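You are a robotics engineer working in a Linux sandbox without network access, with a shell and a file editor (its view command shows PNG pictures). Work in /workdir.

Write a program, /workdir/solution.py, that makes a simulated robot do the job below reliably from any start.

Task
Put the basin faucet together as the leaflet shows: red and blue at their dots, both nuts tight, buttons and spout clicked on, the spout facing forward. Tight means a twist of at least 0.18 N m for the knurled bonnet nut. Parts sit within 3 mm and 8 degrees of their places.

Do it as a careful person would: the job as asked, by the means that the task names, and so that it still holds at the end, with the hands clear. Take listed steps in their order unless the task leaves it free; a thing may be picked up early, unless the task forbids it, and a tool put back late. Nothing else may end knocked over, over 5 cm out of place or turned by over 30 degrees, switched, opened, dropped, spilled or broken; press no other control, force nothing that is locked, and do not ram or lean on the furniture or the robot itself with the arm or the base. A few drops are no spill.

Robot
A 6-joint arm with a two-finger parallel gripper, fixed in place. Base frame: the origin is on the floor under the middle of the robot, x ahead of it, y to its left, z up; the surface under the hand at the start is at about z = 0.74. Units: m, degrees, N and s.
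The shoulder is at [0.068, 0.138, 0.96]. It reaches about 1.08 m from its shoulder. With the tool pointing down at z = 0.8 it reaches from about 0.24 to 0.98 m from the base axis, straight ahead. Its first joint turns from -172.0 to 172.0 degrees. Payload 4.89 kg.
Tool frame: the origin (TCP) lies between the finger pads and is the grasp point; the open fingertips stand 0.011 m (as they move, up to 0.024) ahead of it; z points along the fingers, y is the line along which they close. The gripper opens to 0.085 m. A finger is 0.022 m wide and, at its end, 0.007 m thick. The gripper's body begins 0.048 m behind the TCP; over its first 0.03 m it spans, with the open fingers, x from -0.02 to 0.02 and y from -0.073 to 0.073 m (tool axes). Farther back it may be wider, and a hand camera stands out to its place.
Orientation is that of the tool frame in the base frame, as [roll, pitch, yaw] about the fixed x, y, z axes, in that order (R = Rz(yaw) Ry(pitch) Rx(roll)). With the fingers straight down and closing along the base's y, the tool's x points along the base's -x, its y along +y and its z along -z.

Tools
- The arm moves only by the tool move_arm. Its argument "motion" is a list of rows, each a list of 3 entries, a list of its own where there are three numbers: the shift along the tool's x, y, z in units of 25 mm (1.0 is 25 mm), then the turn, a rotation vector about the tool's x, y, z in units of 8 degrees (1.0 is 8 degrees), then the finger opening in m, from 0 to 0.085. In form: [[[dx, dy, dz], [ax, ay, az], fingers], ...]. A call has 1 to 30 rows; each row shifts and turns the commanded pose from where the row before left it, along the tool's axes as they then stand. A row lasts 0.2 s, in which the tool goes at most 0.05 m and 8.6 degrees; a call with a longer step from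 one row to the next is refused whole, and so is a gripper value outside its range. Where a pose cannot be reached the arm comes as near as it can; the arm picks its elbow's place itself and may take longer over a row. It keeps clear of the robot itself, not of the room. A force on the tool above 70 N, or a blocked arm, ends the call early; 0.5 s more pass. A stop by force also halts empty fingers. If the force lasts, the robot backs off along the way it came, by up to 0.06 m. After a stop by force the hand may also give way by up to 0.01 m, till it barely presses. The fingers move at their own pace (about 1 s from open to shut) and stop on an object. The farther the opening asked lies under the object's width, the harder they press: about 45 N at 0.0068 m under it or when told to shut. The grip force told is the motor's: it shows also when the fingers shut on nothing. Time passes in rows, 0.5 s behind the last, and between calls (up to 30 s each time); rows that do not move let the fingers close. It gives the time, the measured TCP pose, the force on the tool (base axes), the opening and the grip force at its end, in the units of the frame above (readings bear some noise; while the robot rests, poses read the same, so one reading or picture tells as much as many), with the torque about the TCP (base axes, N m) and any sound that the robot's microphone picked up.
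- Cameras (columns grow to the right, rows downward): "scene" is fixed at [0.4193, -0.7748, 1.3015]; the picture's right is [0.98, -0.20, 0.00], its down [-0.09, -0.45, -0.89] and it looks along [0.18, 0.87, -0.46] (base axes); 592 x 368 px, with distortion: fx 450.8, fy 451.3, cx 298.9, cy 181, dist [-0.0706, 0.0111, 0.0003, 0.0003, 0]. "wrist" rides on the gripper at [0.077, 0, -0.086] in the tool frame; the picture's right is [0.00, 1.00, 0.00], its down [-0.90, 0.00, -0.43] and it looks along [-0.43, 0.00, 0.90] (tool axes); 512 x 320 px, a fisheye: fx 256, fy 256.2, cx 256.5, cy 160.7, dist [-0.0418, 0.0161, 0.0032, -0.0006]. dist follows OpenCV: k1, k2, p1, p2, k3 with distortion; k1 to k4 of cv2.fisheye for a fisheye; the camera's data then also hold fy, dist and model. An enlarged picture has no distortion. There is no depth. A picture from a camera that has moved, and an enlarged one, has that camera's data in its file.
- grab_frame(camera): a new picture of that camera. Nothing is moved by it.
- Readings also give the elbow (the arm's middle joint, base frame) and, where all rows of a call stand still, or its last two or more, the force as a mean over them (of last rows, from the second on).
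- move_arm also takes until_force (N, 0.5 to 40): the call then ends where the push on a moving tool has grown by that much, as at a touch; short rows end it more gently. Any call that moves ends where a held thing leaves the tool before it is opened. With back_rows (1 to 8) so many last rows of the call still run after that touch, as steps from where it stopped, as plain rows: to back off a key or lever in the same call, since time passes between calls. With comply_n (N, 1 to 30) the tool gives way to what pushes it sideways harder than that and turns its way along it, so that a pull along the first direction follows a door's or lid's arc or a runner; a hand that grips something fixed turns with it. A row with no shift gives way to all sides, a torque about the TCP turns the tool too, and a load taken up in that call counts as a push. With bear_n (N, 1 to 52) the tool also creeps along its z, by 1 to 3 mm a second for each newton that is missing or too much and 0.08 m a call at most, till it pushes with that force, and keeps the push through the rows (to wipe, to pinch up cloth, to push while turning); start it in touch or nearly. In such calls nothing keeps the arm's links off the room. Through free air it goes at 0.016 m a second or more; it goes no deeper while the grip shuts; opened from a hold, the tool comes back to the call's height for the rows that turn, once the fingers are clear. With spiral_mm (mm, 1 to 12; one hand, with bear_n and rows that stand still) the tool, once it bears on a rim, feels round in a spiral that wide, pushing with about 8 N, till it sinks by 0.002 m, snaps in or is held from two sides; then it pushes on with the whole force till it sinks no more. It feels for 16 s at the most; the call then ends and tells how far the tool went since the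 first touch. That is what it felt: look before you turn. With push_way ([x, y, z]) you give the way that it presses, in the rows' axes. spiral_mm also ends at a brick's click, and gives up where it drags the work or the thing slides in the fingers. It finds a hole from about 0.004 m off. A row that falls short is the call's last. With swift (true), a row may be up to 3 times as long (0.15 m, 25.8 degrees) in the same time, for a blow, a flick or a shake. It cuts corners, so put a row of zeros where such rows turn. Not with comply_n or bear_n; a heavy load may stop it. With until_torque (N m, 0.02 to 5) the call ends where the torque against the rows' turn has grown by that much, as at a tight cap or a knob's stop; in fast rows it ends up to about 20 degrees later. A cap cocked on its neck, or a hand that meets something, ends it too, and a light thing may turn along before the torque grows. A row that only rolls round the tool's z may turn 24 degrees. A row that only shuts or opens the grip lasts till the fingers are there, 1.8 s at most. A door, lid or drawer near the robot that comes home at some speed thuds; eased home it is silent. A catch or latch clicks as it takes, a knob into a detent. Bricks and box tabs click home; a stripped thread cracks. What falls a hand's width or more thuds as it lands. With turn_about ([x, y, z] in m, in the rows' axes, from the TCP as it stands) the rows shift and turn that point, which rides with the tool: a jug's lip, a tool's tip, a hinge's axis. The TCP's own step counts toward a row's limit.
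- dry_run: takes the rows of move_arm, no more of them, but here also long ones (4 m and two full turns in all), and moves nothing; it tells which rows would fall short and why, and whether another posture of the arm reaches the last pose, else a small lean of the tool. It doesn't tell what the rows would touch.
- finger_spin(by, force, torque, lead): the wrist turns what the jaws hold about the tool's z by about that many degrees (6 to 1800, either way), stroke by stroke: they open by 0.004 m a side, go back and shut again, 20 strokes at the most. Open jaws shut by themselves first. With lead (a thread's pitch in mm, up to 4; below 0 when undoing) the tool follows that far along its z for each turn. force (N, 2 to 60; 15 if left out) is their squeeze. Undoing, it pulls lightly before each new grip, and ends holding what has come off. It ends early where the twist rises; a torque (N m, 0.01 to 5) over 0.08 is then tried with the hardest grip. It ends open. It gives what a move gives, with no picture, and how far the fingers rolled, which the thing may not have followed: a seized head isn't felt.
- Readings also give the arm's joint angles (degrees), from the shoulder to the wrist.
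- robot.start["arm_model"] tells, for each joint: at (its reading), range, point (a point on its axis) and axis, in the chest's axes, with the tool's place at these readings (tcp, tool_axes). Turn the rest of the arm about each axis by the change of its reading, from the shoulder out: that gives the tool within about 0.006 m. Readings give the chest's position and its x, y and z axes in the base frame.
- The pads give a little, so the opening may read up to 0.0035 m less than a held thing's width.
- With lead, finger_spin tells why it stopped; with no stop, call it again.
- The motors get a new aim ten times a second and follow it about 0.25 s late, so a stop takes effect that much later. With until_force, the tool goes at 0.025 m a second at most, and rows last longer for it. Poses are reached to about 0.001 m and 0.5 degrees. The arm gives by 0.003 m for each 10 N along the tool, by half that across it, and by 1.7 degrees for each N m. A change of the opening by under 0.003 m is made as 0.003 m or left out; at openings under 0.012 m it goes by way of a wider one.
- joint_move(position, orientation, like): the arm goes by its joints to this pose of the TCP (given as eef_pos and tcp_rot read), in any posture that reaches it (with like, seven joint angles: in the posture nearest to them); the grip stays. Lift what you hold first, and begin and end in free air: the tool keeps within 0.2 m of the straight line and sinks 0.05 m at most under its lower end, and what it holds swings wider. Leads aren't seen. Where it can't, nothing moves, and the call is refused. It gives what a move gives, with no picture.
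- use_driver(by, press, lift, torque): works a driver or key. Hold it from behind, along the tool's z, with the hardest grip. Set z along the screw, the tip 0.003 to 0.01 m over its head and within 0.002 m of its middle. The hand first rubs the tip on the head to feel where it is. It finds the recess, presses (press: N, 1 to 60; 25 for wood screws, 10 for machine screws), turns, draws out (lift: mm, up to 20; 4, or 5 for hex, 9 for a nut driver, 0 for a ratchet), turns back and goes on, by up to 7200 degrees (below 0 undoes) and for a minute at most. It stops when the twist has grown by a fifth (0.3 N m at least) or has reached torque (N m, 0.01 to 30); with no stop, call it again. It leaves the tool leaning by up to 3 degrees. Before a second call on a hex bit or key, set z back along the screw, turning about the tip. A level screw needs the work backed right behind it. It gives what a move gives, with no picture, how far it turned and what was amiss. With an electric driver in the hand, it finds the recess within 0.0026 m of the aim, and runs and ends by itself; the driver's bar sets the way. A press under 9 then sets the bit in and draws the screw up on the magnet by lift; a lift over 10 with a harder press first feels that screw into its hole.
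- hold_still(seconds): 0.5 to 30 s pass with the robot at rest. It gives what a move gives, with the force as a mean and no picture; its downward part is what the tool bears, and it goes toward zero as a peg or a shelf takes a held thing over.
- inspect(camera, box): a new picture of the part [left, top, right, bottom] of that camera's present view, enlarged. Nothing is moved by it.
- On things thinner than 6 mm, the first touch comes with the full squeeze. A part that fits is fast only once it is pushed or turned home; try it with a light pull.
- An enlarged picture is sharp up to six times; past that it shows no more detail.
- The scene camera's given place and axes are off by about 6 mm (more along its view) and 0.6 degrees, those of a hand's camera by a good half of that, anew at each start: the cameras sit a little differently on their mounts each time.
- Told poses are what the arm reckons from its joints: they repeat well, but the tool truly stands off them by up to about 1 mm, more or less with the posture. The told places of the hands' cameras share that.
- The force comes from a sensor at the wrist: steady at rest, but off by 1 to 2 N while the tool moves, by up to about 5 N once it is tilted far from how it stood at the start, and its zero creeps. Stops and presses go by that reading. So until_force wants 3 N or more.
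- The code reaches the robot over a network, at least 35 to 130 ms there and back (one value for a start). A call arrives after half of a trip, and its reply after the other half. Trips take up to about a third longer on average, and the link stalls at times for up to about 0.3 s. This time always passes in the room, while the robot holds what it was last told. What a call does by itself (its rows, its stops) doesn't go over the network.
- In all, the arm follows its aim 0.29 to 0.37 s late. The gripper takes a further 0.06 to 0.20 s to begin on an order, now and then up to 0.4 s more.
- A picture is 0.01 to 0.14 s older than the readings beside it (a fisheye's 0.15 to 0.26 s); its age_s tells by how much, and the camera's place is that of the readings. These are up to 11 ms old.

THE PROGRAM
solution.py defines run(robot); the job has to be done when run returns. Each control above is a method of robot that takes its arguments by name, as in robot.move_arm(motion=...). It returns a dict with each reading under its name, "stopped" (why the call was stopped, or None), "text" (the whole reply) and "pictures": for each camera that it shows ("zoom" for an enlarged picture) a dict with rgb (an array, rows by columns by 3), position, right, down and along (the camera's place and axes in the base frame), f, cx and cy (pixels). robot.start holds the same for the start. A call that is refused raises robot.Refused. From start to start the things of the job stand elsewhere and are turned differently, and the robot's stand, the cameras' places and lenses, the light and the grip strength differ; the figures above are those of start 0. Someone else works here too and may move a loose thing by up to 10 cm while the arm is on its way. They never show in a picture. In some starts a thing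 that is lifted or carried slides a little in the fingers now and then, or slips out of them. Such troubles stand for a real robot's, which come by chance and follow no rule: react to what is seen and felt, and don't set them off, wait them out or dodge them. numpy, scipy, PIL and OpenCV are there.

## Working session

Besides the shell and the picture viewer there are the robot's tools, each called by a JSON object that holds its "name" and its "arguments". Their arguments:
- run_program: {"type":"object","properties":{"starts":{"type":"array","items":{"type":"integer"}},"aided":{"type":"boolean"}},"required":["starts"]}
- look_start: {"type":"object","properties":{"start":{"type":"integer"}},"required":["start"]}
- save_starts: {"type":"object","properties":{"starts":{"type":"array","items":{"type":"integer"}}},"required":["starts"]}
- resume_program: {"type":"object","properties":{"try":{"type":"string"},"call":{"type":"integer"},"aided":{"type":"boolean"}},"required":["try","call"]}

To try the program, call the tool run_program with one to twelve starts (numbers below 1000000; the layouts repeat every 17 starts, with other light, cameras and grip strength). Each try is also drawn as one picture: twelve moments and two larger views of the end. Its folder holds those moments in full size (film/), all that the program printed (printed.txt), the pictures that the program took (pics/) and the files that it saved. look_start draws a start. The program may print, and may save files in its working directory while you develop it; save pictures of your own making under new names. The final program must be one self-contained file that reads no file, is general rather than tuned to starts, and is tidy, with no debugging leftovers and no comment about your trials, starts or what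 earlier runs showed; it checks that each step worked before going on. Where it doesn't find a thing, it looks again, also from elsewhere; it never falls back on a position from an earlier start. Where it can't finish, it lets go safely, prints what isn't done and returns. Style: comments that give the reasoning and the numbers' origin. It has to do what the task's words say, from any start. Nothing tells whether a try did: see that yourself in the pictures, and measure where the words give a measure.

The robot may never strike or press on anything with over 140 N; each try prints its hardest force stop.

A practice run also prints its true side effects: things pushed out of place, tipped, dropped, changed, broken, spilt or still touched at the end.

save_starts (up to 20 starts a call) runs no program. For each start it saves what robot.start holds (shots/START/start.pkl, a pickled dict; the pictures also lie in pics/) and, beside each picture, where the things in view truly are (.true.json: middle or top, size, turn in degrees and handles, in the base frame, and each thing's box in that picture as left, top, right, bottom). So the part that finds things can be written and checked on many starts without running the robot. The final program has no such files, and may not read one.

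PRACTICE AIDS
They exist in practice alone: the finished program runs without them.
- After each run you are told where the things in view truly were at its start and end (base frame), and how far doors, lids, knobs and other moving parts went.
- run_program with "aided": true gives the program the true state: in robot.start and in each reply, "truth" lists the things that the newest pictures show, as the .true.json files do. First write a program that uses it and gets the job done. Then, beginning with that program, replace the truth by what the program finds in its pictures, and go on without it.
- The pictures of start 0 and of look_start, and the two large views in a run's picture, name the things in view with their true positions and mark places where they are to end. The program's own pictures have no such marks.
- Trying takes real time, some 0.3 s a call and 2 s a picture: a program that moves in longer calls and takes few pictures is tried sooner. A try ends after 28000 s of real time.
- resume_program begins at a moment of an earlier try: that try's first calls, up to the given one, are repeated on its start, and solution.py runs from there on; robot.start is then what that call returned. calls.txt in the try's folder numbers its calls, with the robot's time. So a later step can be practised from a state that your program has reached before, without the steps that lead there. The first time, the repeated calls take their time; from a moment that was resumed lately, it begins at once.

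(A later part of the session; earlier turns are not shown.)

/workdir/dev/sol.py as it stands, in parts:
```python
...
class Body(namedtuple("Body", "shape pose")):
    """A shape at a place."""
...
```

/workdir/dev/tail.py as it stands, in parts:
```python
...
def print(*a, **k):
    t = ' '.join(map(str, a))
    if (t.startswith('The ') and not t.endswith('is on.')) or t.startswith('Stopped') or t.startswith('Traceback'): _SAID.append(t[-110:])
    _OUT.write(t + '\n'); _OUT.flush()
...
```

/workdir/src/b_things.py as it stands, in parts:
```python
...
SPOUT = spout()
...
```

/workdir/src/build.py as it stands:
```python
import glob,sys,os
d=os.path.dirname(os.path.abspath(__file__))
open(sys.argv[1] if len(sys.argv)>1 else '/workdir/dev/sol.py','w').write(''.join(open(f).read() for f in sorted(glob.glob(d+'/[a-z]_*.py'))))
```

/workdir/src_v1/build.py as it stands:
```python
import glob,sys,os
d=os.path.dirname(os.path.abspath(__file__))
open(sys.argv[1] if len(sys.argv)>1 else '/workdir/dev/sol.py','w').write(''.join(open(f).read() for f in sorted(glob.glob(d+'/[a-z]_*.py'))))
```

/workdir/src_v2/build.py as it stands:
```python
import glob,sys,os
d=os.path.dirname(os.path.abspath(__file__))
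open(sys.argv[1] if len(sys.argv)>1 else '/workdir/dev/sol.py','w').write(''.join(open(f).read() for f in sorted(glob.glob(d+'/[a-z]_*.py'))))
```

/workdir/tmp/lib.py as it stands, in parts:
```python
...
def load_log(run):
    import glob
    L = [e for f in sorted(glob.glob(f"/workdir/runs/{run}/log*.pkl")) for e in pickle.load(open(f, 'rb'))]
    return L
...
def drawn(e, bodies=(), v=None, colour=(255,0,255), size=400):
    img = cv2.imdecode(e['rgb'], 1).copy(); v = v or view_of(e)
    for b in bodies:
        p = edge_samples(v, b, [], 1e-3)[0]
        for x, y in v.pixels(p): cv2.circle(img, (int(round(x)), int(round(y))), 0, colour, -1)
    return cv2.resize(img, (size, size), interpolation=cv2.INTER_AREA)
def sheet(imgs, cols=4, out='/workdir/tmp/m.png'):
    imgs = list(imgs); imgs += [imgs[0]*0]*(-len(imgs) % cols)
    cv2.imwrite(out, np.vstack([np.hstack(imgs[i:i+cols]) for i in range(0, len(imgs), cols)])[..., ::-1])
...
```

```bash
cd /workdir; cat src/i_job.py; cat dev/tail.py dev/x_open.py dev/mk.sh dev/tr tmp/lib.py
```

```text
# ------------------------------------------------------------------ the job

# Heights of a part's foot over the table, in mm: clear of all that stands at its seat, past
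# the last ledge on which it can catch on its way down, the most that passes for home, and home.
Heights = namedtuple("Heights", "clear entered passable home")
Step = namedtuple("Step", "name place heights finish")

# Push fits take 45 N at most, and 52 N is all that the arm can bear on them with. The
# arm is a spring that lets fly when a fit gives way, so the push grows in small steps.
PUSHES = (12, 19, 26, 33, 40, 46, 52, 52)


class Assembly:
    """The leaflet's steps: each is tried till a look at the result bears it out."""

    def __init__(self, robot):
        self.arm = Arm(robot)
        self.world = World(self.arm.kinematics)
        self.scout = Scout(self.arm, self.world)
        self.hands = Hands(self.arm, self.world, self.scout)
        self.silent = set()

    def steps(self):
        base = self.world.things["base"]
        views = self.scout.look_round(carry(base.pose, np.r_[0, DOTS[0][1], 21] * MM), 0.26, 2)
        dots = [square(carry(base.pose, np.r_[dot, 21] * MM), 3 * MM, MM) for dot in DOTS]
        redness = [paint_share(views, dot, RED).mean() - paint_share(views, dot, BLUE).mean() for dot in dots]
        if abs(redness[0] - redness[1]) < 0.2:
            raise Setback("the red and the blue dot are not to be seen")
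        valves = dict(zip(("hot", "cold"), SOCKETS if redness[0] > redness[1] else SOCKETS[::-1]))
        layers = (("cartridge", Heights(66, 48, 37.2, 35), self.push_home),
                  ("nut", Heights(104, 52.5, 45.8, 44.4), self.screw_down),
                  ("cover", Heights(104, 32.5, 32, 30), self.leave),
                  ("handle", Heights(104, 75.5, 74.5, 72.8), self.leave),
                  ("button", Heights(106, 93, 92, 90), self.click_on))
        return [*(Step(f"{side} {kind}", socket, heights, finish)
                  for kind, heights, finish in layers for side, socket in valves.items()),
                Step("seal", POST, Heights(72, 62, 36.5, 34.5), self.push_over),
                Step("spout", POST, Heights(72, 50, 45, 42.5), self.swing_and_click),
                Step("lift rod", GUIDE, Heights(66, 38, 34.5, 32), self.leave)]

    def seat(self, step):
        """The part's pose at home. The spout's x, and so its nozzle, points to the base's front."""
        return self.world.things["base"].pose @ shift(np.r_[step.place, step.heights.home] * MM) @ turn(Z, -90)

    def seats(self, step):
        """The poses at which the part may be put on, each with a cost."""
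        part = KIT[step.name]
        if part is SPOUT:
            # It swivels till it clicks, so it may go on askew if the hand needs the room beside a valve.
            return [(self.seat(step) @ turn(Z, yaw), abs(yaw) / 300) for yaw in range(-50, 51, 10)]
        return [(self.seat(step) @ yaw, 0) for yaw in yaws(360, part.period or 30)]

    def is_on(self, step):
        """Whether the part has been put on its seat, home or not."""
        body = self.world.things[step.name]
        # The fingertips would skid off a seal that is at all askew.
        aside, tilt = (1.8, 8) if body.shape is SEAL else (6, 12)
        return (np.linalg.norm((body.pose - self.seat(step))[:2, 3]) < aside * MM and angle(body.pose[:3, 2], Z) < tilt
                and height_of(body.pose) < step.heights.clear - 6)

    def locate(self, step):
        """Make sure where the part is. If it was last at its seat, it is sought on that first."""
        world, name = self.world, step.name
        last = world.things[name].pose[:3, 3] if name in world.things else world.last_seen.get(name, np.zeros(3))
        if not (np.linalg.norm((last - self.seat(step)[:3, 3])[:2]) < 0.03 and self.inspect(step)):
            self.scout.locate(name)

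    def bring(self, step):
        """Put the part on its seat from wherever it lies, and keep hold of it."""
        name, part, hands = step.name, KIT[step.name], self.hands
        # What lies upside down and far away has to be set aside three times.
        for _ in range(4):
            self.locate(step)
            if self.is_on(step):
                return
            body = self.world.things[name]
            plan = upright(body) and hands.plan(name, working_grips(part), self.seats(step))
            if not plan and part in (SPOUT, ROD):
                plan = hands.plan(name, other_grips(part, [body.pose, self.seat(step)]), self.seats(step))
            if plan:
                hands.close_on(name, plan.grip)
                hands.lift(plumb=plan.grip.working and part is not SPOUT)
                hands.hover(plan.goal, (step.heights.clear - step.heights.home) * MM)
                return self.work_down(step)
            hands.set_aside(name)
        raise Setback("it could not be brought into a good grip")

    def work_down(self, step):
        """Lower the held part. Where it catches, feel round for the way in; where it wedges, rock it."""
        arm, hands = self.arm, self.hands
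        if arm.held.shape is SEAL:
            # Its hole is squeezed too narrow for the post, so it is only set on the post's tip, 59 mm up.
            arm.feel(shift((59 - height_of(hands.held_pose())) * MM * Z) @ arm.aim, 4, 2 * MM)
            return
        for rocking in (0, 0, 2, 0, 3, 0, None):
            way = max(height_of(hands.held_pose()) - step.heights.home + 6, 3)
            if not arm.feel(shift(-way * MM * Z) @ arm.aim, 4, 2 * MM):
                raise Setback("it finds nothing to rest on")
            if height_of(hands.held_pose()) < step.heights.entered:
                return
            if rocking == 0:
                arm.bear(10, spiral_mm=3)
            elif rocking:
                turns = [turn(axis, side * rocking) for side in (1, -1) for axis in (X, Y, 1.5 * Z)] + [np.eye(4)]
                arm.bear(12, [about(hands.held_pose()[:3, 3], rock) @ arm.aim for rock in turns for _ in range(3)])
            arm.unload()
        raise Setback("it does not go on")

    def release(self, step):
        self.hands.let_go(step.name)
        if not (self.inspect(step) and self.is_on(step)):
            raise Setback("it did not stay on its seat")

    def hold(self, step):
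        """Have the part, which is on its seat, in the working grip and as far down as it goes freely."""
        arm, hands = self.arm, self.hands
        if arm.held and hands.grip.working:
            return
        if arm.held:
            self.release(step)
        body = self.world.things[step.name]
        plan = hands.plan(step.name, working_grips(body.shape), [(body.pose, 0)])
        if not plan:
            raise Setback("there is no room to take hold of it")
        hands.close_on(step.name, plan.grip)
        self.work_down(step)

    def press(self, done):
        """Bear down ever harder till it is done, and a step harder to be sure."""
        arm, width, sure = self.arm, self.arm.width, False
        for force in PUSHES:
            arm.bear(force)
            if "passed its limit" in str(arm.reply["stopped"]) or arm.width > width + 1.4 * MM:
                raise Setback("the fingers are slipping off it")
            if sure:
                break
            sure = done()
        arm.unload()

    def tamp(self, step, top, width, done):
        """Press on the part's top with the empty fingertips, which stand width apart."""
        arm, world = self.arm, self.world
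        world.things[step.name] = Body(KIT[step.name], self.seat(step))
        # The fingers pass closer to the post than a plan allows, so they are planned for a little wider.
        grips = from_above(top * MM, width + 3 * MM, 15, [(width + 3 * MM, 0)])
        plan = self.hands.plan(step.name, grips, [(self.seat(step), 0)])
        if not plan:
            raise Setback("there is no room to press on it")
        tool = self.seat(step) @ plan.grip.pose
        travel(arm, world.room(), shift(APPROACH * Z) @ tool)
        arm.grip(width)
        if not arm.feel(shift(-4 * MM * Z) @ tool, 5, 2 * MM):
            raise Setback("the fingertips do not feel it")
        self.press(done)
        self.hands.withdraw()

    # The ways to finish a step. Each begins with the part on its seat.

    def leave(self, step):
        """Covers, handles and the rod just rest in their places."""
        if not self.arm.held:
            self.hold(step)
        self.hands.let_go(step.name)

    def push_home(self, step):
        """The pads slip at some 20 N; the fingertips then push on the cartridge's neck, 37 mm over its foot."""
        self.hold(step)
        self.press(lambda: height_of(self.arm.fingertips()) < step.heights.home + 37.5)
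        self.hands.let_go(step.name, self.seat(step)[2, 3])

    def screw_down(self, step):
        """0.25 N m leaves a good margin over the 0.18 asked for. The thread has three turns of 1.75 mm."""
        arm = self.arm
        self.hold(step)
        self.world.things[step.name], arm.held = Body(NUT, self.seat(step)), None
        for _ in range(4):
            arm.note(arm.robot.finger_spin(by=1080, force=15, torque=0.25, lead=1.75), resync=True)
            if stopped := arm.reply["stopped"]:
                break
        arm.opening = arm.width
        self.hands.withdraw()
        if "rose to the torque" not in str(stopped):
            raise Setback("it does not get tight")

    def click_on(self, step):
        if self.arm.held:
            self.release(step)
        self.tamp(step, 10.8, 0, lambda: self.arm.clicked)
        self.demand_click(step)

    def push_over(self, step):
        """As the fingers ease off, the seal rounds out and centres itself; they then straddle the post."""
        arm = self.arm
        if arm.held:
            seal, arm.held = arm.held, None
            arm.grip(0.029)
            arm.feel(shift(-3 * MM * Z) @ arm.aim, 4, 1 * MM)
            arm.held = seal
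            self.release(step)
        self.tamp(step, 8, 0.021, lambda: height_of(arm.fingertips()) < step.heights.home + 10)

    def swing_and_click(self, step):
        """Once it has clicked the spout no longer swivels, so it is turned to the front first."""
        arm, hands, seat = self.arm, self.hands, self.seat(step)
        self.hold(step)
        # It hangs a little askew on its post, too, which would jam it.
        now = hands.held_pose()
        goal = pose(seat[:3, :3], np.r_[seat[:2, 3], now[2, 3]])
        arm.follow(paced(lambda share: blend(now, goal, share) @ inverse(now) @ arm.aim, 2 * MM),
                   steer=False, until_force=25)
        self.press(lambda: arm.clicked)
        hands.let_go(step.name, seat[2, 3])
        self.demand_click(step)

    def demand_click(self, step):
        """A click moves a part by only 2 mm, too little to be sure of by eye, so a silent one gets a second go."""
        if self.arm.clicked:
            return
        if step.name not in self.silent:
            self.silent.add(step.name)
            raise Setback("it has not clicked")
        print(f"No click was heard from the {step.name}, though it was pressed twice with all force.")

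    def inspect(self, step):
        """Look at the part's seat from several sides. Tells whether it is there, and if so notes how it lies."""
        world, seat, part = self.world, self.seat(step), KIT[step.name]
        others = world.others(step.name)
        views = self.scout.look_round(carry(seat, part.middle) + 0.01 * Z, 2 * part.radius + 0.04,
                                      5 if part is SPOUT else 3, others)
        heights = (0, 5) if part is SPOUT else (0, 2, 5, 9, 14, 19, 24)
        guesses = [Body(part, shift(high * MM * Z) @ seat @ yaw) for high in heights for yaw in yaws(part.period or 1, 7.5)]
        guesses.sort(key=lambda guess: -quality(views, guess, others))
        found = best_fit(views, guesses[:8], others, freedom((1, 1, 3), (3, 3, 10)), (8 if part is SPOUT else 3) * MM)
        if part is SPOUT:
            found = best_fit(views, [found[1]], others, ANY_WAY, 4 * MM)
        elif part is SEAL or found[0] < SURE:
            level = seat @ turn(Z, skew_of(found[1].pose, seat, part.period))
            tilts = [turn(axis, degrees) for axis in circle(1, 1) for degrees in (15, 35)]
            guesses = [Body(part, shift(high * MM * Z) @ level @ tilt) for high in (5, 12, 19, 26) for tilt in tilts]
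            found = best_of([found, best_fit(views, guesses, others, ANY_WAY, 4 * MM)])
        if found[0] > LIKELY:
            world.things[step.name] = found[1]
        return found[0] > LIKELY

    def check(self, step):
        """Make sure that the part is home, with a margin to the task's 3 mm and 8 degrees."""
        if not self.inspect(step):
            raise Setback("it is not on its seat")
        place, seat = self.world.things[step.name].pose, self.seat(step)
        if (np.linalg.norm((place - seat)[:2, 3]) > 2.5 * MM or height_of(place) > step.heights.passable
                or angle(place[:3, 2], Z) > 6 or abs(skew_of(place, seat, KIT[step.name].period)) > 6):
            raise Setback("it does not sit right")

    def mount(self, step):
        self.arm.clicked = False
        for _ in range(6):
            try:
                self.hands.clear(step.name)
                self.bring(step)
                step.finish(step)
                self.check(step)
                self.world.mounted.add(step.name)
                return print(f"The {step.name} is on.")
            except (Setback, self.arm.robot.Refused) as setback:
                print(f"The {step.name}: {setback}.")
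                self.world.last_seen[step.name] = self.arm.fingertips()
        self.hands.clear(step.name)
        raise Setback(f"the {step.name} could not be put on")

    def work(self):
        self.scout.open_up()
        for step in self.steps():
            self.mount(step)


def run(robot):
    assembly = Assembly(robot)
    try:
        assembly.work()
    except (Setback, robot.Refused) as trouble:
        print(f"Stopped: {trouble}. Not done:", ", ".join(name for name in KIT if name not in assembly.world.mounted))


# ---- development tail
import pickle, time, traceback, os
np.set_printoptions(precision=2, suppress=True, linewidth=200)
_LOG, _TRUTH, _CTX, _JOB, _CALLS = [], {}, [], [], [0]
_NAMES = {id(v): k.split()[-1] for k, v in KIT.items()} | {id(BASE): 'base', id(REST): 'rest'}
def _fmt(x):
    if isinstance(x, Body):
        s = f"<{_NAMES.get(id(x.shape))} {(x.middle()-[0,0,TABLE])*1e3} up{x.pose[2,2]:.2f} yaw{heading(x.pose[:3,0]):.0f}"
        T = [t for n, L in _TRUTH.items() for t in L if {'cartridge':'cartridge','rod':'rod','rest':'rest','spout':'faucet spout'}.get(_NAMES.get(id(x.shape)), _NAMES.get(id(x.shape), '?')) in n]
        if T: s += f" err{min((((carry(x.pose, np.array([0.0485, 0, 0.052])) if x.shape is SPOUT else x.middle())-t['centre'])*1e3 for t in T), key=np.linalg.norm).round(1)}"
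        return s + ">"
    if isinstance(x, Plan): return f"Plan({x.cost:.2f} w{x.grip.opening} {'work' if x.grip.working else 'other'} {untwist(x.grip.pose)[:3]*1e3} z{x.grip.pose[:3,2]})"
    if isinstance(x, Step): return x.name
    if isinstance(x, (float, np.floating)): return f"{x:.3g}"
    if isinstance(x, tuple) and len(x) == 2: return f"({_fmt(x[0])},{_fmt(x[1])})"
    if isinstance(x, (str, bool, int, np.bool_)): return str(x)
    return ''
def _trace(owner, name, after=None, quiet=False):
    f = getattr(owner, name) if owner else globals()[name]
    def g(*a, **k):
        _CTX.append(name + ':' + ','.join(filter(None, map(_fmt, a)))[:40]); t0 = time.process_time(); n0 = len(_LOG)
        try: r = f(*a, **k)
        finally: label = _CTX.pop()
        arm = _JOB[0].arm
        if not quiet: print(f"{arm.reply['time_s']:6.1f} #{_CALLS[0]} p{len(_LOG)} {' '*len(_CTX)}{label} -> {_fmt(r)} {after(_JOB[0], *a) if after else ''}", flush=True)
        return r
    setattr(owner, name, g) if owner else globals().__setitem__(name, g)
def _state(j, *a):
    arm = j.arm; s = f"F{arm.force} w{arm.width} g{arm.reply['finger_force']} {'CLICKED' * arm.clicked} {(arm.reply['stopped'] or '')[8:50]}"
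    if arm.held and 'base' in j.world.things: s = f"held@{carry(inverse(j.world.things['base'].pose), (arm.tool @ arm.held.pose)[:3,3])*1e3} " + s
    else: s = f"tip {(arm.tool[2,3]-TABLE-fingertip(arm.width))*1e3:.1f} " + s
    return s
def _held(j, *a):
    h = j.arm.held
    return f"{untwist(h.pose)[:3]*1e3} axis{h.pose[:3,2]*57.3} {_fmt(h.at(j.arm.tool @ h.pose))}"
_trace(Scout, 'find_base', lambda j, *a: f"{untwist(j.world.things['base'].pose)[[0,1,5]]*[1e3,1e3,57.3]} mount {untwist(j.scout.lens.mount)*1e3}")
_trace(Scout, 'search', lambda j, s, v, n, *a: _fmt(j.world.things.get(n)))
_trace(Scout, 'confirm', lambda j, s, n: _fmt(j.world.things.get(n)))
_trace(Hands, 'plan'); _trace(Hands, 'close_on', _held); _trace(Hands, 'check_held', _held); _trace(Hands, 'set_aside'); _trace(Hands, 'let_go', quiet=True)
_trace(Arm, 'feel', _state); _trace(Arm, 'bear', _state); _trace(Arm, 'unload', _state)
for _n in ('refit', 'find_spout', 'base_guess'): _trace(None, _n, quiet=_n == 'refit')
_bf = best_fit
def best_fit(*a, **k):
    r = _bf(*a, **k)
    c = [x.split(':')[0] for x in _CTX]
    if c and (c[-1] in ('close_on', 'inspect', 'check_held') or c[-2:] == ['confirm', 'refit']): print('            fit', c[-1], _fmt(r))
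    return r
_trace(Assembly, 'inspect', lambda j, s, st: f"{untwist(inverse(j.seat(st)) @ j.world.things[st.name].pose)*[1e3,1e3,1e3,57.3,57.3,57.3] if st.name in j.world.things else None}")
_trace(Assembly, 'screw_down', _state); _trace(Hands, 'clear', quiet=True)
_pic = Arm.picture
def _picture(self, *a):
    z = _pic(self, *a); j = _JOB[0]
    _LOG.append(dict(z, rgb=cv2.imencode('.png', z['rgb'], [cv2.IMWRITE_PNG_COMPRESSION, 3])[1], tool=self.tool, w=round(self.width, 3), ctx=list(_CTX), truth={k: list(v) for k, v in _TRUTH.items()}, t=self.reply['time_s'],
                     things={k: b.pose for k, b in j.world.things.items()}, held=self.held and self.held.pose, lens=j.scout.lens and (j.scout.lens.mount, j.scout.lens.green)))
    return z
Arm.picture = _picture
class _Robot:
    def __init__(s, r): s.r, s.start, s.Refused = r, r.start, r.Refused
    def __getattr__(s, n):
        def call(**k):
            r = getattr(s.r, n)(**k); _CALLS[0] += 1
            new = {}
            for t in r.get('truth') or []: new.setdefault(t['name'], []).append(t)
            if n == 'inspect':
                for k_, L in new.items():
                    old = [o for o in _TRUTH.get(k_, []) if all(np.linalg.norm(np.subtract(o['centre'], t['centre'])) > 0.03 for t in L)]
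                    _TRUTH[k_] = L + old[:3]
            if n == 'finger_spin': print('            spin', r['eef_pos'], r.get('fingers rolled'), r['stopped'], r.get('heard'))
            elif r.get('heard') or (r.get('stopped') and 'as much as was asked' not in r['stopped']): print('            !!', n, r.get('heard'), r['stopped'])
            return r
        return call
_mount = Assembly.mount
def _dump(self, name):
    w = self.world
    pickle.dump(dict(last_seen=dict(w.last_seen), things={k: b.pose for k, b in w.things.items()}, mounted=set(w.mounted), table={k: (v.astype(np.float32) if v.dtype == float else v) for k, v in w.table.__dict__.items()}, lens=(self.scout.lens.mount, self.scout.lens.green), start=self.arm.robot.start, call=_CALLS[0]),
                open(f"state_{name.replace(' ', '_')}.pkl", 'wb'))
def _mount2(self, step):
    _dump(self, step.name)
    print(f"==== {step.name} #{_CALLS[0]} cpu {time.process_time():.0f}")
    return _mount(self, step)
Assembly.mount = _mount2
_init = Assembly.__init__
def _init2(self, robot): _JOB.append(self); _init(self, robot)
Assembly.__init__ = _init2
def _shape(n): return {'base': BASE, 'rest': REST}.get(n) or KIT[n]
def _load(j, S):
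    w = j.world; w.things = {k: Body(_shape(k), p) for k, p in S['things'].items()}; w.mounted = S['mounted']; w.last_seen = S.get('last_seen', {})
    w.table = Table.__new__(Table); w.table.__dict__ = S['table']; j.scout.lens = Lens(S['lens'][1]); j.scout.lens.mount = S['lens'][0]
_run = run
import builtins
_SAID = []; _OUT = open('trace.txt', 'w')
def print(*a, **k):
    t = ' '.join(map(str, a))
    if (t.startswith('The ') and not t.endswith('is on.')) or t.startswith('Stopped') or t.startswith('Traceback'): _SAID.append(t[-110:])
    _OUT.write(t + '\n'); _OUT.flush()
def run(robot):
    r = _Robot(robot)
    try:
        if 'arm_model' in robot.start and not _HOOK: _run(r)
        else:
            S = pickle.load(open(_STATE, 'rb')) if 'arm_model' not in robot.start else None
            j = Assembly.__new__(Assembly)
            if S:
                now = r.start; r.start = S['start']; j.__init__(r); j.arm.note(now, resync=True); j.arm.opening = j.arm.width; _load(j, S); _CALLS[0] = S['call']
            else: j.__init__(r); j.scout.open_up()
            if _HOOK: _HOOK(j)
            else:
                for step in j.steps():
                    if step.name not in j.world.mounted: j.mount(step)
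    except Exception: traceback.print_exc(); print(traceback.format_exc()[-900:])
    for i in range(0, len(_LOG), 80): pickle.dump(_LOG[i:i+80], open(f'log{i//80}.pkl', 'wb'))
    builtins.print('; '.join(_SAID)[-600:])
    builtins.print(f"END mounted {len(_JOB[0].world.mounted)} t {_JOB[0].arm.reply['time_s']} calls {_CALLS[0]} pics {len(_LOG)} cpu {time.process_time():.0f}")
_HOOK = _STATE = None
def _HOOK(j):
    _dump(j, 'open')
    miss = [n for n in KIT if n not in j.world.things]
    print('The missing', miss, [n for n in KIT if n in j.world.things and 'err' in _fmt(j.world.things[n]) and np.linalg.norm(np.array(_fmt(j.world.things[n]).split('err[')[1][:-2].split(), float)) > 6])
    try: j.scout.locate('spout')
    except Setback as e: print('The spout', e)
    _dump(j, 'spout')
    print('The', _fmt(j.world.things.get('spout')))
#!/bin/bash
# mk.sh [extra.py] : dev build with tail
cd /workdir; python3 src/build.py; cat dev/sol.py dev/tail.py $1 > solution.py; python3 -m py_compile solution.py && python3 -m pyflakes dev/sol.py 2>/dev/null; wc -l dev/sol.py
#!/bin/bash
awk "/==== $2/,/==== ${3:-zzz}/" /workdir/runs/$1/trace.txt | sed 's/in row [0-9]*: the force on the tool chang.*//; s/; the commanded pose is now the measured one//; s/  in row 10: it sank.*//' | grep -v "unload:\|it sank and bears" | tr -s ' ' | cut -c1-175
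import sys, pickle, os, subprocess
subprocess.run(['python3','/workdir/src/build.py'])
exec(open('/workdir/dev/sol.py').read())
np.set_printoptions(precision=2, suppress=True, linewidth=200)
def shape_of(n): return {'base': BASE, 'rest': REST}.get(n) or KIT[n]
class FakeRobot:
    def __init__(s, start): s.start = start
    class Refused(Exception): pass
def load_state(run, step):
    S = pickle.load(open(f"/workdir/runs/{run}/state_{step.replace(' ','_')}.pkl", 'rb'))
    j = Assembly(FakeRobot(S['start'])); w = j.world
    w.things = {k: Body(shape_of(k), p) for k, p in S['things'].items()}; w.mounted = S['mounted']
    w.table = Table.__new__(Table); w.table.__dict__ = S['table']; j.scout.lens = Lens(S['lens'][1]); j.scout.lens.mount = S['lens'][0]
    return j
def load_log(run):
    import glob
    L = [e for f in sorted(glob.glob(f"/workdir/runs/{run}/log*.pkl")) for e in pickle.load(open(f, 'rb'))]
    return L
def view_of(e, lens=None):
    if lens is None:
        lens = Lens(e['lens'][1]); lens.mount = e['lens'][0]
    return View(dict(e, rgb=cv2.imdecode(e['rgb'], 1)), lens, e['tool'], e['w'])
def things_of(e): return {k: Body(shape_of(k), p) for k, p in e['things'].items()}
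def drawn(e, bodies=(), v=None, colour=(255,0,255), size=400):
    img = cv2.imdecode(e['rgb'], 1).copy(); v = v or view_of(e)
    for b in bodies:
        p = edge_samples(v, b, [], 1e-3)[0]
        for x, y in v.pixels(p): cv2.circle(img, (int(round(x)), int(round(y))), 0, colour, -1)
    return cv2.resize(img, (size, size), interpolation=cv2.INTER_AREA)
def sheet(imgs, cols=4, out='/workdir/tmp/m.png'):
    imgs = list(imgs); imgs += [imgs[0]*0]*(-len(imgs) % cols)
    cv2.imwrite(out, np.vstack([np.hstack(imgs[i:i+cols]) for i in range(0, len(imgs), cols)])[..., ::-1])
def table_map(j, size=600):
    t = j.world.table; img = np.zeros((*t.bare.shape, 3), np.uint8)
    img[..., 1] = 90*t.bare + 60*t.top; img[..., 0] = (t.rise/0.3*200 + 55*(t.rise > 0)); img[..., 2] = 255*footprint(j.world.others(), t.grid, 0.001)
    return cv2.resize(img[::-1], (size, size), interpolation=cv2.INTER_NEAREST)
```

```bash
cd /workdir; dev/tr 026_start39 "spout" | head -90
```

```text
==== spout #468 cpu 154
 fit refit (0.777,<spout [677.91 434.94 20.22] up0.09 yaw61 err[-0.2 0.4 -0.5]>)
1215.9 #486 p115 find_spout: -> (0.778,<spout [677.91 434.95 20.22] up0.09 yaw61 err[-0.2 0.4 -0.5]>) 
1215.9 #486 p115 confirm:spout -> True <spout [677.91 434.95 20.22] up0.09 yaw61 err[-0.2 0.4 -0.5]>
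1215.9 #486 p115 plan:spout -> Plan(3.85 w0.031 other [ 3.57 13.31 56.46] z[-0.22 -0.84 -0.5 ]) 
 fit close_on (0.779,<spout [677.61 434.5 20.22] up0.09 yaw61 err[-0.5 -0. -0.5]>)
1250.3 #490 p116 feel:7 -> False tip 9.5 F[0.2 1.6 1.2] w0.0311 g0.1 
1252.6 #491 p116 close_on:spout -> [41.96 -0. 40.47] axis[-49.62 0. -28.65] <spout [677.83 434.43 20.27] up0.10 yaw60 err[-0.3 -0.1 -0.4]>
1256.9 #492 p116 feel:14 -> False held@[-217.89 58.06 64.15] F[-0.3 1.7 -2.2] w0.0229 g42.0 
 fit check_held (0.278,<spout [693.14 230.13 121.21] up1.00 yaw-179 err[-0.8 0.1 -1. ]>)
 fit check_held (0.392,<spout [692.96 229.21 118.33] up0.97 yaw-179 err[-0.8 -0.2 -3.9]>)
1264.8 #495 p117 check_held: -> [52.56 -0.09 31.6 ] axis[-54.94 -0.01 -16.28] <spout [692.96 229.21 118.33] up0.97 yaw-179 err[-0.8 -0.2 -3.9]>
1270.2 #497 p117 feel:4,0.002 -> True held@[-0.82 -6.31 57.58] F[ 0.1 0. -2.4] w0.0229 g41.9 
1287.5 #498 p117 bear:10 -> held@[-0.87 -3.34 56.81] F[-3.2 -0.4 3.5] w0.0229 g42.2 
1289.8 #500 p117 feel:4,0.002 -> True held@[-0.79 -3.55 56.81] F[ 0. 0.5 -1.8] w0.0229 g42.0 
1307.2 #501 p117 bear:10 -> held@[-3.23 -4.15 56.12] F[ 1. -4.7 4.8] w0.0229 g41.1 
1309.3 #503 p117 feel:4,0.002 -> True held@[-4.46 -3. 56.23] F[ 1. -0.3 -1.2] w0.0229 g41.9 
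1314.2 #504 p117 bear:12 -> held@[-3.96 -2.31 56.14] F[-1.4 -1.2 9.5] w0.0229 g41.7 
1316.4 #506 p117 feel:4,0.002 -> True held@[-4.02 -2.33 56.19] F[-0.4 -0.3 -1.9] w0.0229 g42.3 
1333.7 #507 p117 bear:10 -> held@[-7.32 -2.04 55. ] F[ 0.3 -3.7 3. ] w0.0229 g41.8 
1335.7 #509 p117 feel:4,0.002 -> True held@[-6.88 -1.81 55. ] F[ 0.2 -0.3 -2.1] w0.0229 g42.1 
1340.8 #510 p117 bear:12 -> held@[-6.45 -1.44 54.54] F[-1.8 -1.6 10.5] w0.0229 g41.7 
1342.8 #512 p117 feel:4,0.002 -> True held@[-6.51 -1.54 54.58] F[ 1.7 1.1 -1.8] w0.0229 g41.7 
1360.2 #513 p117 bear:10 -> held@[-10.57 -1.46 54.43] F[-0.8 -3.1 5.1] w0.0229 g41.6 
1362.4 #515 p117 feel:4,0.002 -> True held@[-10.75 -0.79 54.33] F[ 0.4 -0.5 -0.9] w0.0229 g42.1 
The spout: it does not go on.
1367.6 #518 p117 feel:14 -> False held@[-10.95 -0.67 103.83] F[-0.1 -0.3 -4.6] w0.0229 g42.3 
1377.9 #520 p117 feel:4,0.002 -> True held@[ 36.83 -143.99 1.67] F[ 0.8 -0.6 -4.6] w0.0229 g41.7 
1383.0 #522 p117 feel:12 -> False tip 52.3 F[ 0.5 0.2 -4.7] w0.0317 g1.6 
 !! move_arm thud None
 fit refit (0.0961,<spout [635.78 100.81 49.19] up1.00 yaw-179 err[ 46.8 -88.2 38.9]>)
1414.2 #540 p123 find_spout: -> (0.762,<spout [586.53 191.39 12.56] up-0.06 yaw-4 err[-0.7 -0.4 -0.6]>) 
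1414.2 #540 p123 confirm:spout -> True <spout [586.53 191.39 12.56] up-0.06 yaw-4 err[-0.7 -0.4 -0.6]>
1414.2 #540 p123 plan:spout -> Plan(2.66 w0.041 other [ 0. 13.38 54.88] z[-0. -0.71 -0.71]) 
 fit close_on (0.797,<spout [586.08 191.97 12.56] up-0.06 yaw-4 err[-1.2 0.2 -0.6]>)
1446.0 #544 p124 feel:7 -> False tip 3.5 F[ 1.1 -0.6 -1.5] w0.0412 g0.2 
1448.1 #545 p124 close_on:spout -> [28.61 -0. 47.97] axis[-40.52 0. -40.52] <spout [586.18 191.48 12.61] up-0.05 yaw-4 err[-1.1 -0.3 -0.5]>
1451.7 #546 p124 feel:14 -> False held@[-163.55 -120.4 65.35] F[ 0.2 0. -3.8] w0.0229 g41.9 
 fit check_held (0.457,<spout [701.22 206.96 121.33] up1.00 yaw-149 err[-0.6 0.5 -0.9]>)
 fit check_held (0.508,<spout [701.54 206.59 121.4 ] up1.00 yaw-149 err[-0.3 0.1 -0.8]>)
1461.6 #550 p125 check_held: -> [28.91 -0.12 47.91] axis[-40.52 -0. -40.52] <spout [701.22 206.96 121.33] up1.00 yaw-149 err[-0.6 0.5 -0.9]>
1467.8 #552 p125 feel:4,0.002 -> True held@[-0.11 -5.19 44.51] F[-0.4 1. 0.3] w0.0229 g41.7 
1472.5 #554 p125 feel:12 -> False tip 111.4 F[-0.1 1.4 -0.5] w0.0412 g0.0 
 fit refit (0.763,<spout [696.13 205.38 89.16] up0.99 yaw-149 err[ 0.1 0.7 -0.2]>)
1500.7 #572 p131 find_spout: -> (0.523,<spout [693.47 201.78 89.12] up0.99 yaw31 err[-1.1 -1.8 -0. ]>) 
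1500.7 #572 p131 confirm:spout -> True <spout [696.13 205.38 89.16] up0.99 yaw-149 err[ 0.1 0.7 -0.2]>
1500.7 #572 p131 plan:spout -> Plan(0.01 w0.041 work [ 0. 0. 59.92] z[ 0. 0. -1.]) 
 fit close_on (0.782,<spout [696.3 205.37 89.16] up0.99 yaw-149 err[ 0.2 0.7 -0.2]>)
1513.7 #576 p132 feel:7 -> False tip 83.3 F[ 0. -0.6 0.6] w0.0409 g0.0 
1515.9 #577 p132 close_on:spout -> [-0.36 0. 60.41] axis[ 0. 0. -57.3] <spout [696.32 205.12 89.07] up0.99 yaw-150 err[ 0.2 0.5 -0.3]>
1517.1 #578 p132 feel:4,0.002 -> True held@[ 0.23 -5.53 45.41] F[ 0.8 -0.1 0.9] w0.0229 g42.3 
1521.5 #580 p132 bear:12 -> held@[-0.09 -5.8 44.09] F[-2.8 -1.2 11.8] w0.0229 g42.0 
1524.2 #581 p132 bear:19 -> held@[-0.08 -5.9 43.99] F[-2.4 -1. 17.8] w0.0229 g41.9 
1527.0 #582 p132 bear:26 -> held@[-0. -5.84 43.89] F[-4.6 -1.3 25.6] w0.0229 g42.5 
 !! move_arm snap None
1529.7 #583 p132 bear:33 -> held@[-0.18 -5.77 42.99] F[-8.7 -2.1 32.7] w0.0229 g42.0 CLICKED 
1532.5 #584 p132 bear:40 -> held@[-0.25 -4.77 39.99] F[-7.7 -2.8 39.4] w0.0229 g42.0 CLICKED 
1538.5 #587 p132 feel:12 -> False tip 119.0 F[-0.1 -0.5 -0.4] w0.0412 g0.0 CLICKED 
 fit inspect (0.78,<spout [711.35 194.39 92.22] up1.00 yaw-129 err[-0.2 0.7 -0. ]>)
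1552.2 #596 p135 inspect:spout -> 0.78 [ 0.46 -0.1 0.19 -0.07 -0.33 -0.42]
The spout is on.
==== lift rod #596 cpu 216
 fit refit (0.873,<rod [653.41 473.99 52.81] up1.00 yaw-41 err[-0.6 1. -0.2]>)
1562.6 #602 p137 confirm:lift rod -> True <rod [653.41 473.99 52.81] up1.00 yaw-41 err[-0.6 1. -0.2]>
1562.6 #602 p137 plan:lift rod -> Plan(0.19 w0.032 work [ 0. 0. 88.22] z[ 0. 0. -1.]) 
 fit close_on (0.872,<rod [652.97 473.41 52.81] up1.00 yaw-41 err[-1. 0.4 -0.2]>)
1571.8 #606 p138 feel:7 -> False tip 77.3 F[ 0.3 -0.5 0.5] w0.0324 g0.0 
1574.0 #607 p138 close_on:lift rod -> [-0.3 0. 88.6] axis[ 0. 0. -57.3] <rod [653.63 474.11 52.81] up1.00 yaw-41 err[-0.4 1.1 -0.2]>
1577.3 #608 p138 feel:14 -> False held@[-217.52 129.31 61.3 ] F[-0.3 -0.4 0. ] w0.014 g30.7 
 fit check_held (0.765,<rod [762.36 257.12 106.85] up1.00 yaw-128 err[-0.6 0.1 -0.2]>)
 fit check_held (0.766,<rod [762.38 257.16 106.99] up1.00 yaw-128 err[-0.6 0.2 -0. ]>)
1583.8 #611 p139 check_held: -> [-0.31 0.08 88.5 ] axis[ 0. 0. -57.3] <rod [762.36 257.12 106.85] up1.00 yaw-128 err[-0.6 0.1 -0.2]>
1589.8 #613 p139 feel:4,0.002 -> True held@[ 0.6 27.32 32.3 ] F[ 0. -1.3 0.7] w0.014 g30.0 
1594.5 #615 p139 feel:12 -> False tip 147.5 F[ 0.3 -0.3 0.6] w0.0324 g0.0 
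 fit inspect (0.842,<rod [761.46 256.64 72.71] up1.00 yaw-129 err[ 0.5 -0.4 -0.3]>)
1607.7 #624 p142 inspect:lift rod -> 0.842 [-1. 2.76 0.19 3.71 2.57 -0.53]
The lift rod: it does not sit right.
 fit refit (0.859,<rod [760.99 257.3 72.57] up1.00 yaw-129 err[-0. 0.3 -0.4]>)
1617.7 #630 p144 confirm:lift rod -> True <rod [760.99 257.3 72.57] up1.00 yaw-129 err[-0. 0.3 -0.4]>
1617.7 #630 p144 plan:lift rod -> Plan(0.47 w0.032 work [ 0. 0. 88.22] z[ 0. 0. -1.]) 
 fit close_on (0.833,<rod [760.2 256.94 72.57] up1.00 yaw-129 err[-0.8 -0.1 -0.4]>)
1627.6 #634 p145 feel:7 -> False tip 96.9 F[-0.1 -1.3 0.6] w0.0317 g0.1 
1629.7 #635 p145 close_on:lift rod -> [ 0.13 0. 88.36] axis[ 0. 0. -57.3] <rod [761.14 257.24 72.58] up1.00 yaw-129 err[ 0.1 0.2 -0.4]>
1631.0 #636 p145 feel:4,0.002 -> True held@[ 1.28 28.01 32. ] F[-0.6 -0.7 1.3] w0.014 g29.6 
1635.4 #638 p145 feel:12 -> False tip 146.5 F[-0.4 -0.5 -0.1] w0.0324 g0.0 
 fit inspect (0.844,<rod [760.75 256.62 72.7 ] up1.00 yaw-129 err[-0.3 0.6 -0.3]>)
1648.8 #647 p148 inspect:lift rod -> 0.844 [-0.6 1.16 0.13 2.24 2.64 -0.19]
The lift rod is on.
```

```bash
cd /workdir; for r in runs/02[2-6]*; do if [ -f $r/trace.txt ]; then grep -B3 "check_held:" $r/trace.txt | grep "fit check_held" | sed 's/.*fit check_held (\([0-9.]*\),<\([a-zA-Z]*\).*/\2 \1/' | paste - - | awk -v r=$r '{printf "%s:%s/%s ", substr($1,1,4),$2,$4} END{if (NR) print r}'; fi; done
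```

```text
cart:0.817/0.823 cart:0.776/0.777 nut:0.829/0.821 nut:0.864/0.867 cove:0.749/0.774 cove:0.758/0.761 cove:0.761/0.775 cove:0.773/0.784 runs/026_start25
cart:0.809/0.802 cart:0.799/0.801 nut:0.709/0.761 nut:0.878/0.873 nut:0.816/0.815 cove:0.805/0.807 cove:0.775/0.786 hand:0.757/0.775 hand:0.744/0.743 hand:0.773/0.775 butt:0.862/0.845 butt:0.765/0.766 None:0.65/0.673 runs/026_start29
cart:0.8/0.799 cart:0.785/0.777 nut:0.837/0.826 nut:0.888/0.897 cove:0.838/0.842 cove:0.831/0.822 hand:0.752/0.77 hand:0.745/0.761 hand:0.755/0.762 butt:0.869/0.883 butt:0.862/0.861 None:0.504/0.553 spou:0.595/0.662 spou:0.521/0.547 spou:0.459/0.533 spou:0.495/0.503 runs/026_start31
cart:0.78/0.786 cart:0.828/0.827 nut:0.867/0.864 nut:0.842/0.843 cove:0.879/0.879 cove:0.86/0.865 hand:0.748/0.754 hand:0.78/0.778 butt:0.844/0.848 butt:0.845/0.851 butt:0.82/0.84 None:0.598/0.621 spou:0.278/0.392 spou:0.457/0.508 rod:0.765/0.766 runs/026_start39
```

```bash
cd /workdir; cat > tmp/t.py <<'E'
exec(open('/workdir/tmp/lib.py').read())
imgs=[]
for run in ('026_start39','026_start31','023_start20','022_start7'):
    try: L=load_log(run)
    except Exception as ex: print(run, ex); continue
    for i,e in enumerate(L):
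        if any(c.startswith('check_held') for c in e['ctx']) and 'spout' not in e['things']:
            b=Body(SPOUT,e['tool']@e['held']); imgs.append(drawn(e,[b])); print(run,i)
sheet(imgs)
E
python3 tmp/t.py
```

```text
026_start39 116
026_start39 124
026_start31 128
026_start31 136
026_start31 150
026_start31 158
```

View /workdir/tmp/m.png

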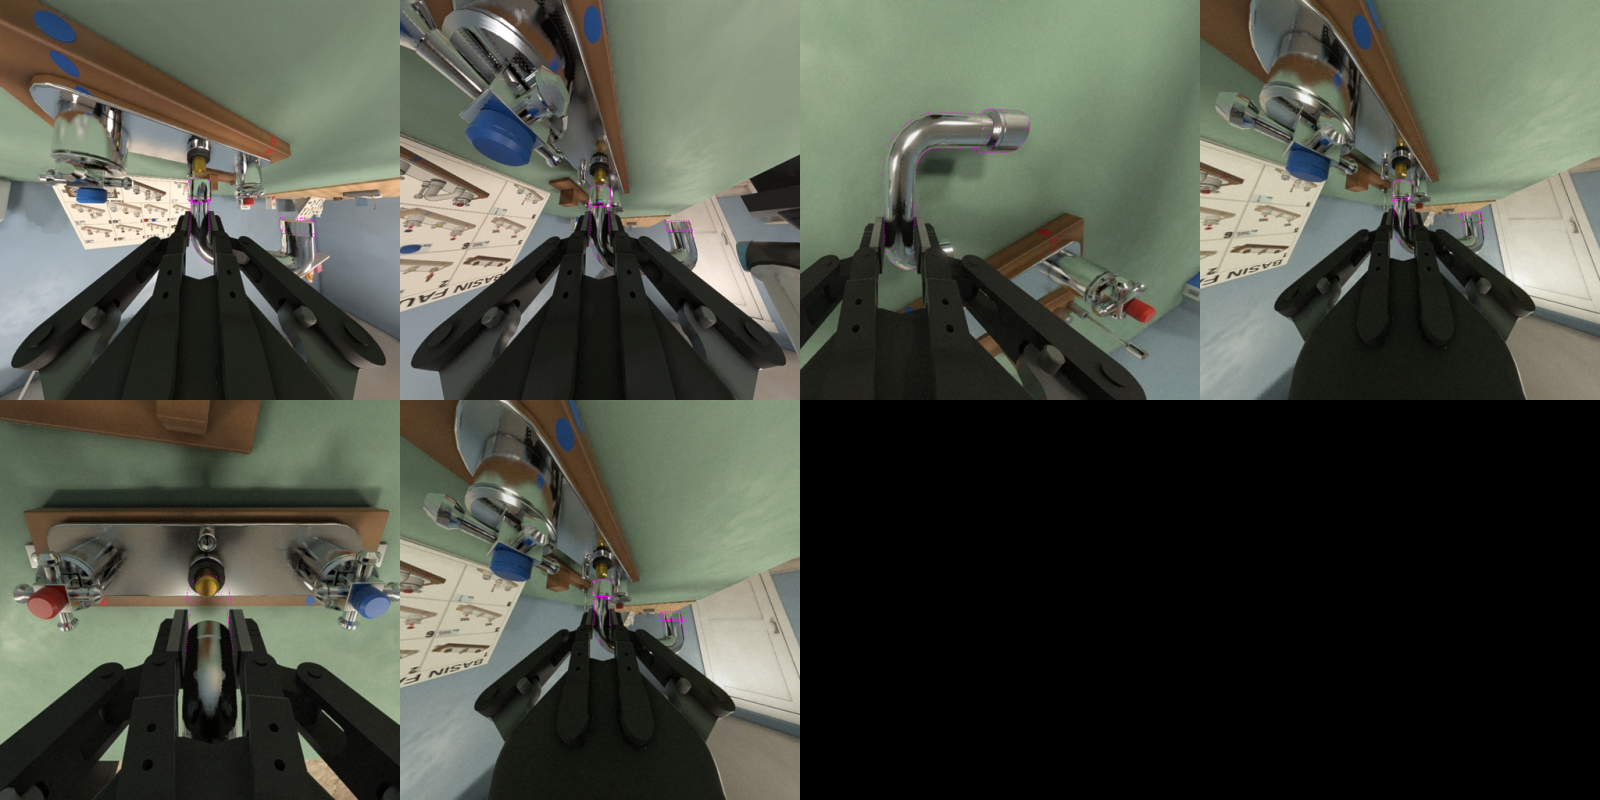

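```bash
cd /workdir; cat > tmp/t.py <<'E'
exec(open('/workdir/tmp/lib.py').read())
L=load_log('026_start25')
imgs=[]
for i,e in enumerate(L):
    if any('cover' in c for c in e['ctx']): print(i,e['ctx'])
for i in (66,67,68,82,83,84,106,107):
    imgs.append(drawn(L[i],[]))
sheet(imgs)
E
python3 tmp/t.py | head -30
```

```text
60 ['confirm:hot cover']
61 ['confirm:hot cover']
62 ['close_on:hot cover']
68 ['confirm:hot cover']
69 ['confirm:hot cover']
82 ['confirm:hot cover']
83 ['confirm:hot cover']
84 ['set_aside:hot cover', 'close_on:hot cover']
85 ['confirm:hot cover']
86 ['confirm:hot cover']
92 ['confirm:hot cover']
93 ['confirm:hot cover']
106 ['confirm:hot cover']
107 ['confirm:hot cover']
108 ['close_on:hot cover']
110 ['confirm:hot cover']
111 ['confirm:hot cover']
112 ['close_on:hot cover']
114 ['confirm:hot cover']
115 ['confirm:hot cover']
116 ['close_on:hot cover']
118 ['confirm:hot cover']
119 ['confirm:hot cover']
120 ['close_on:hot cover']
```

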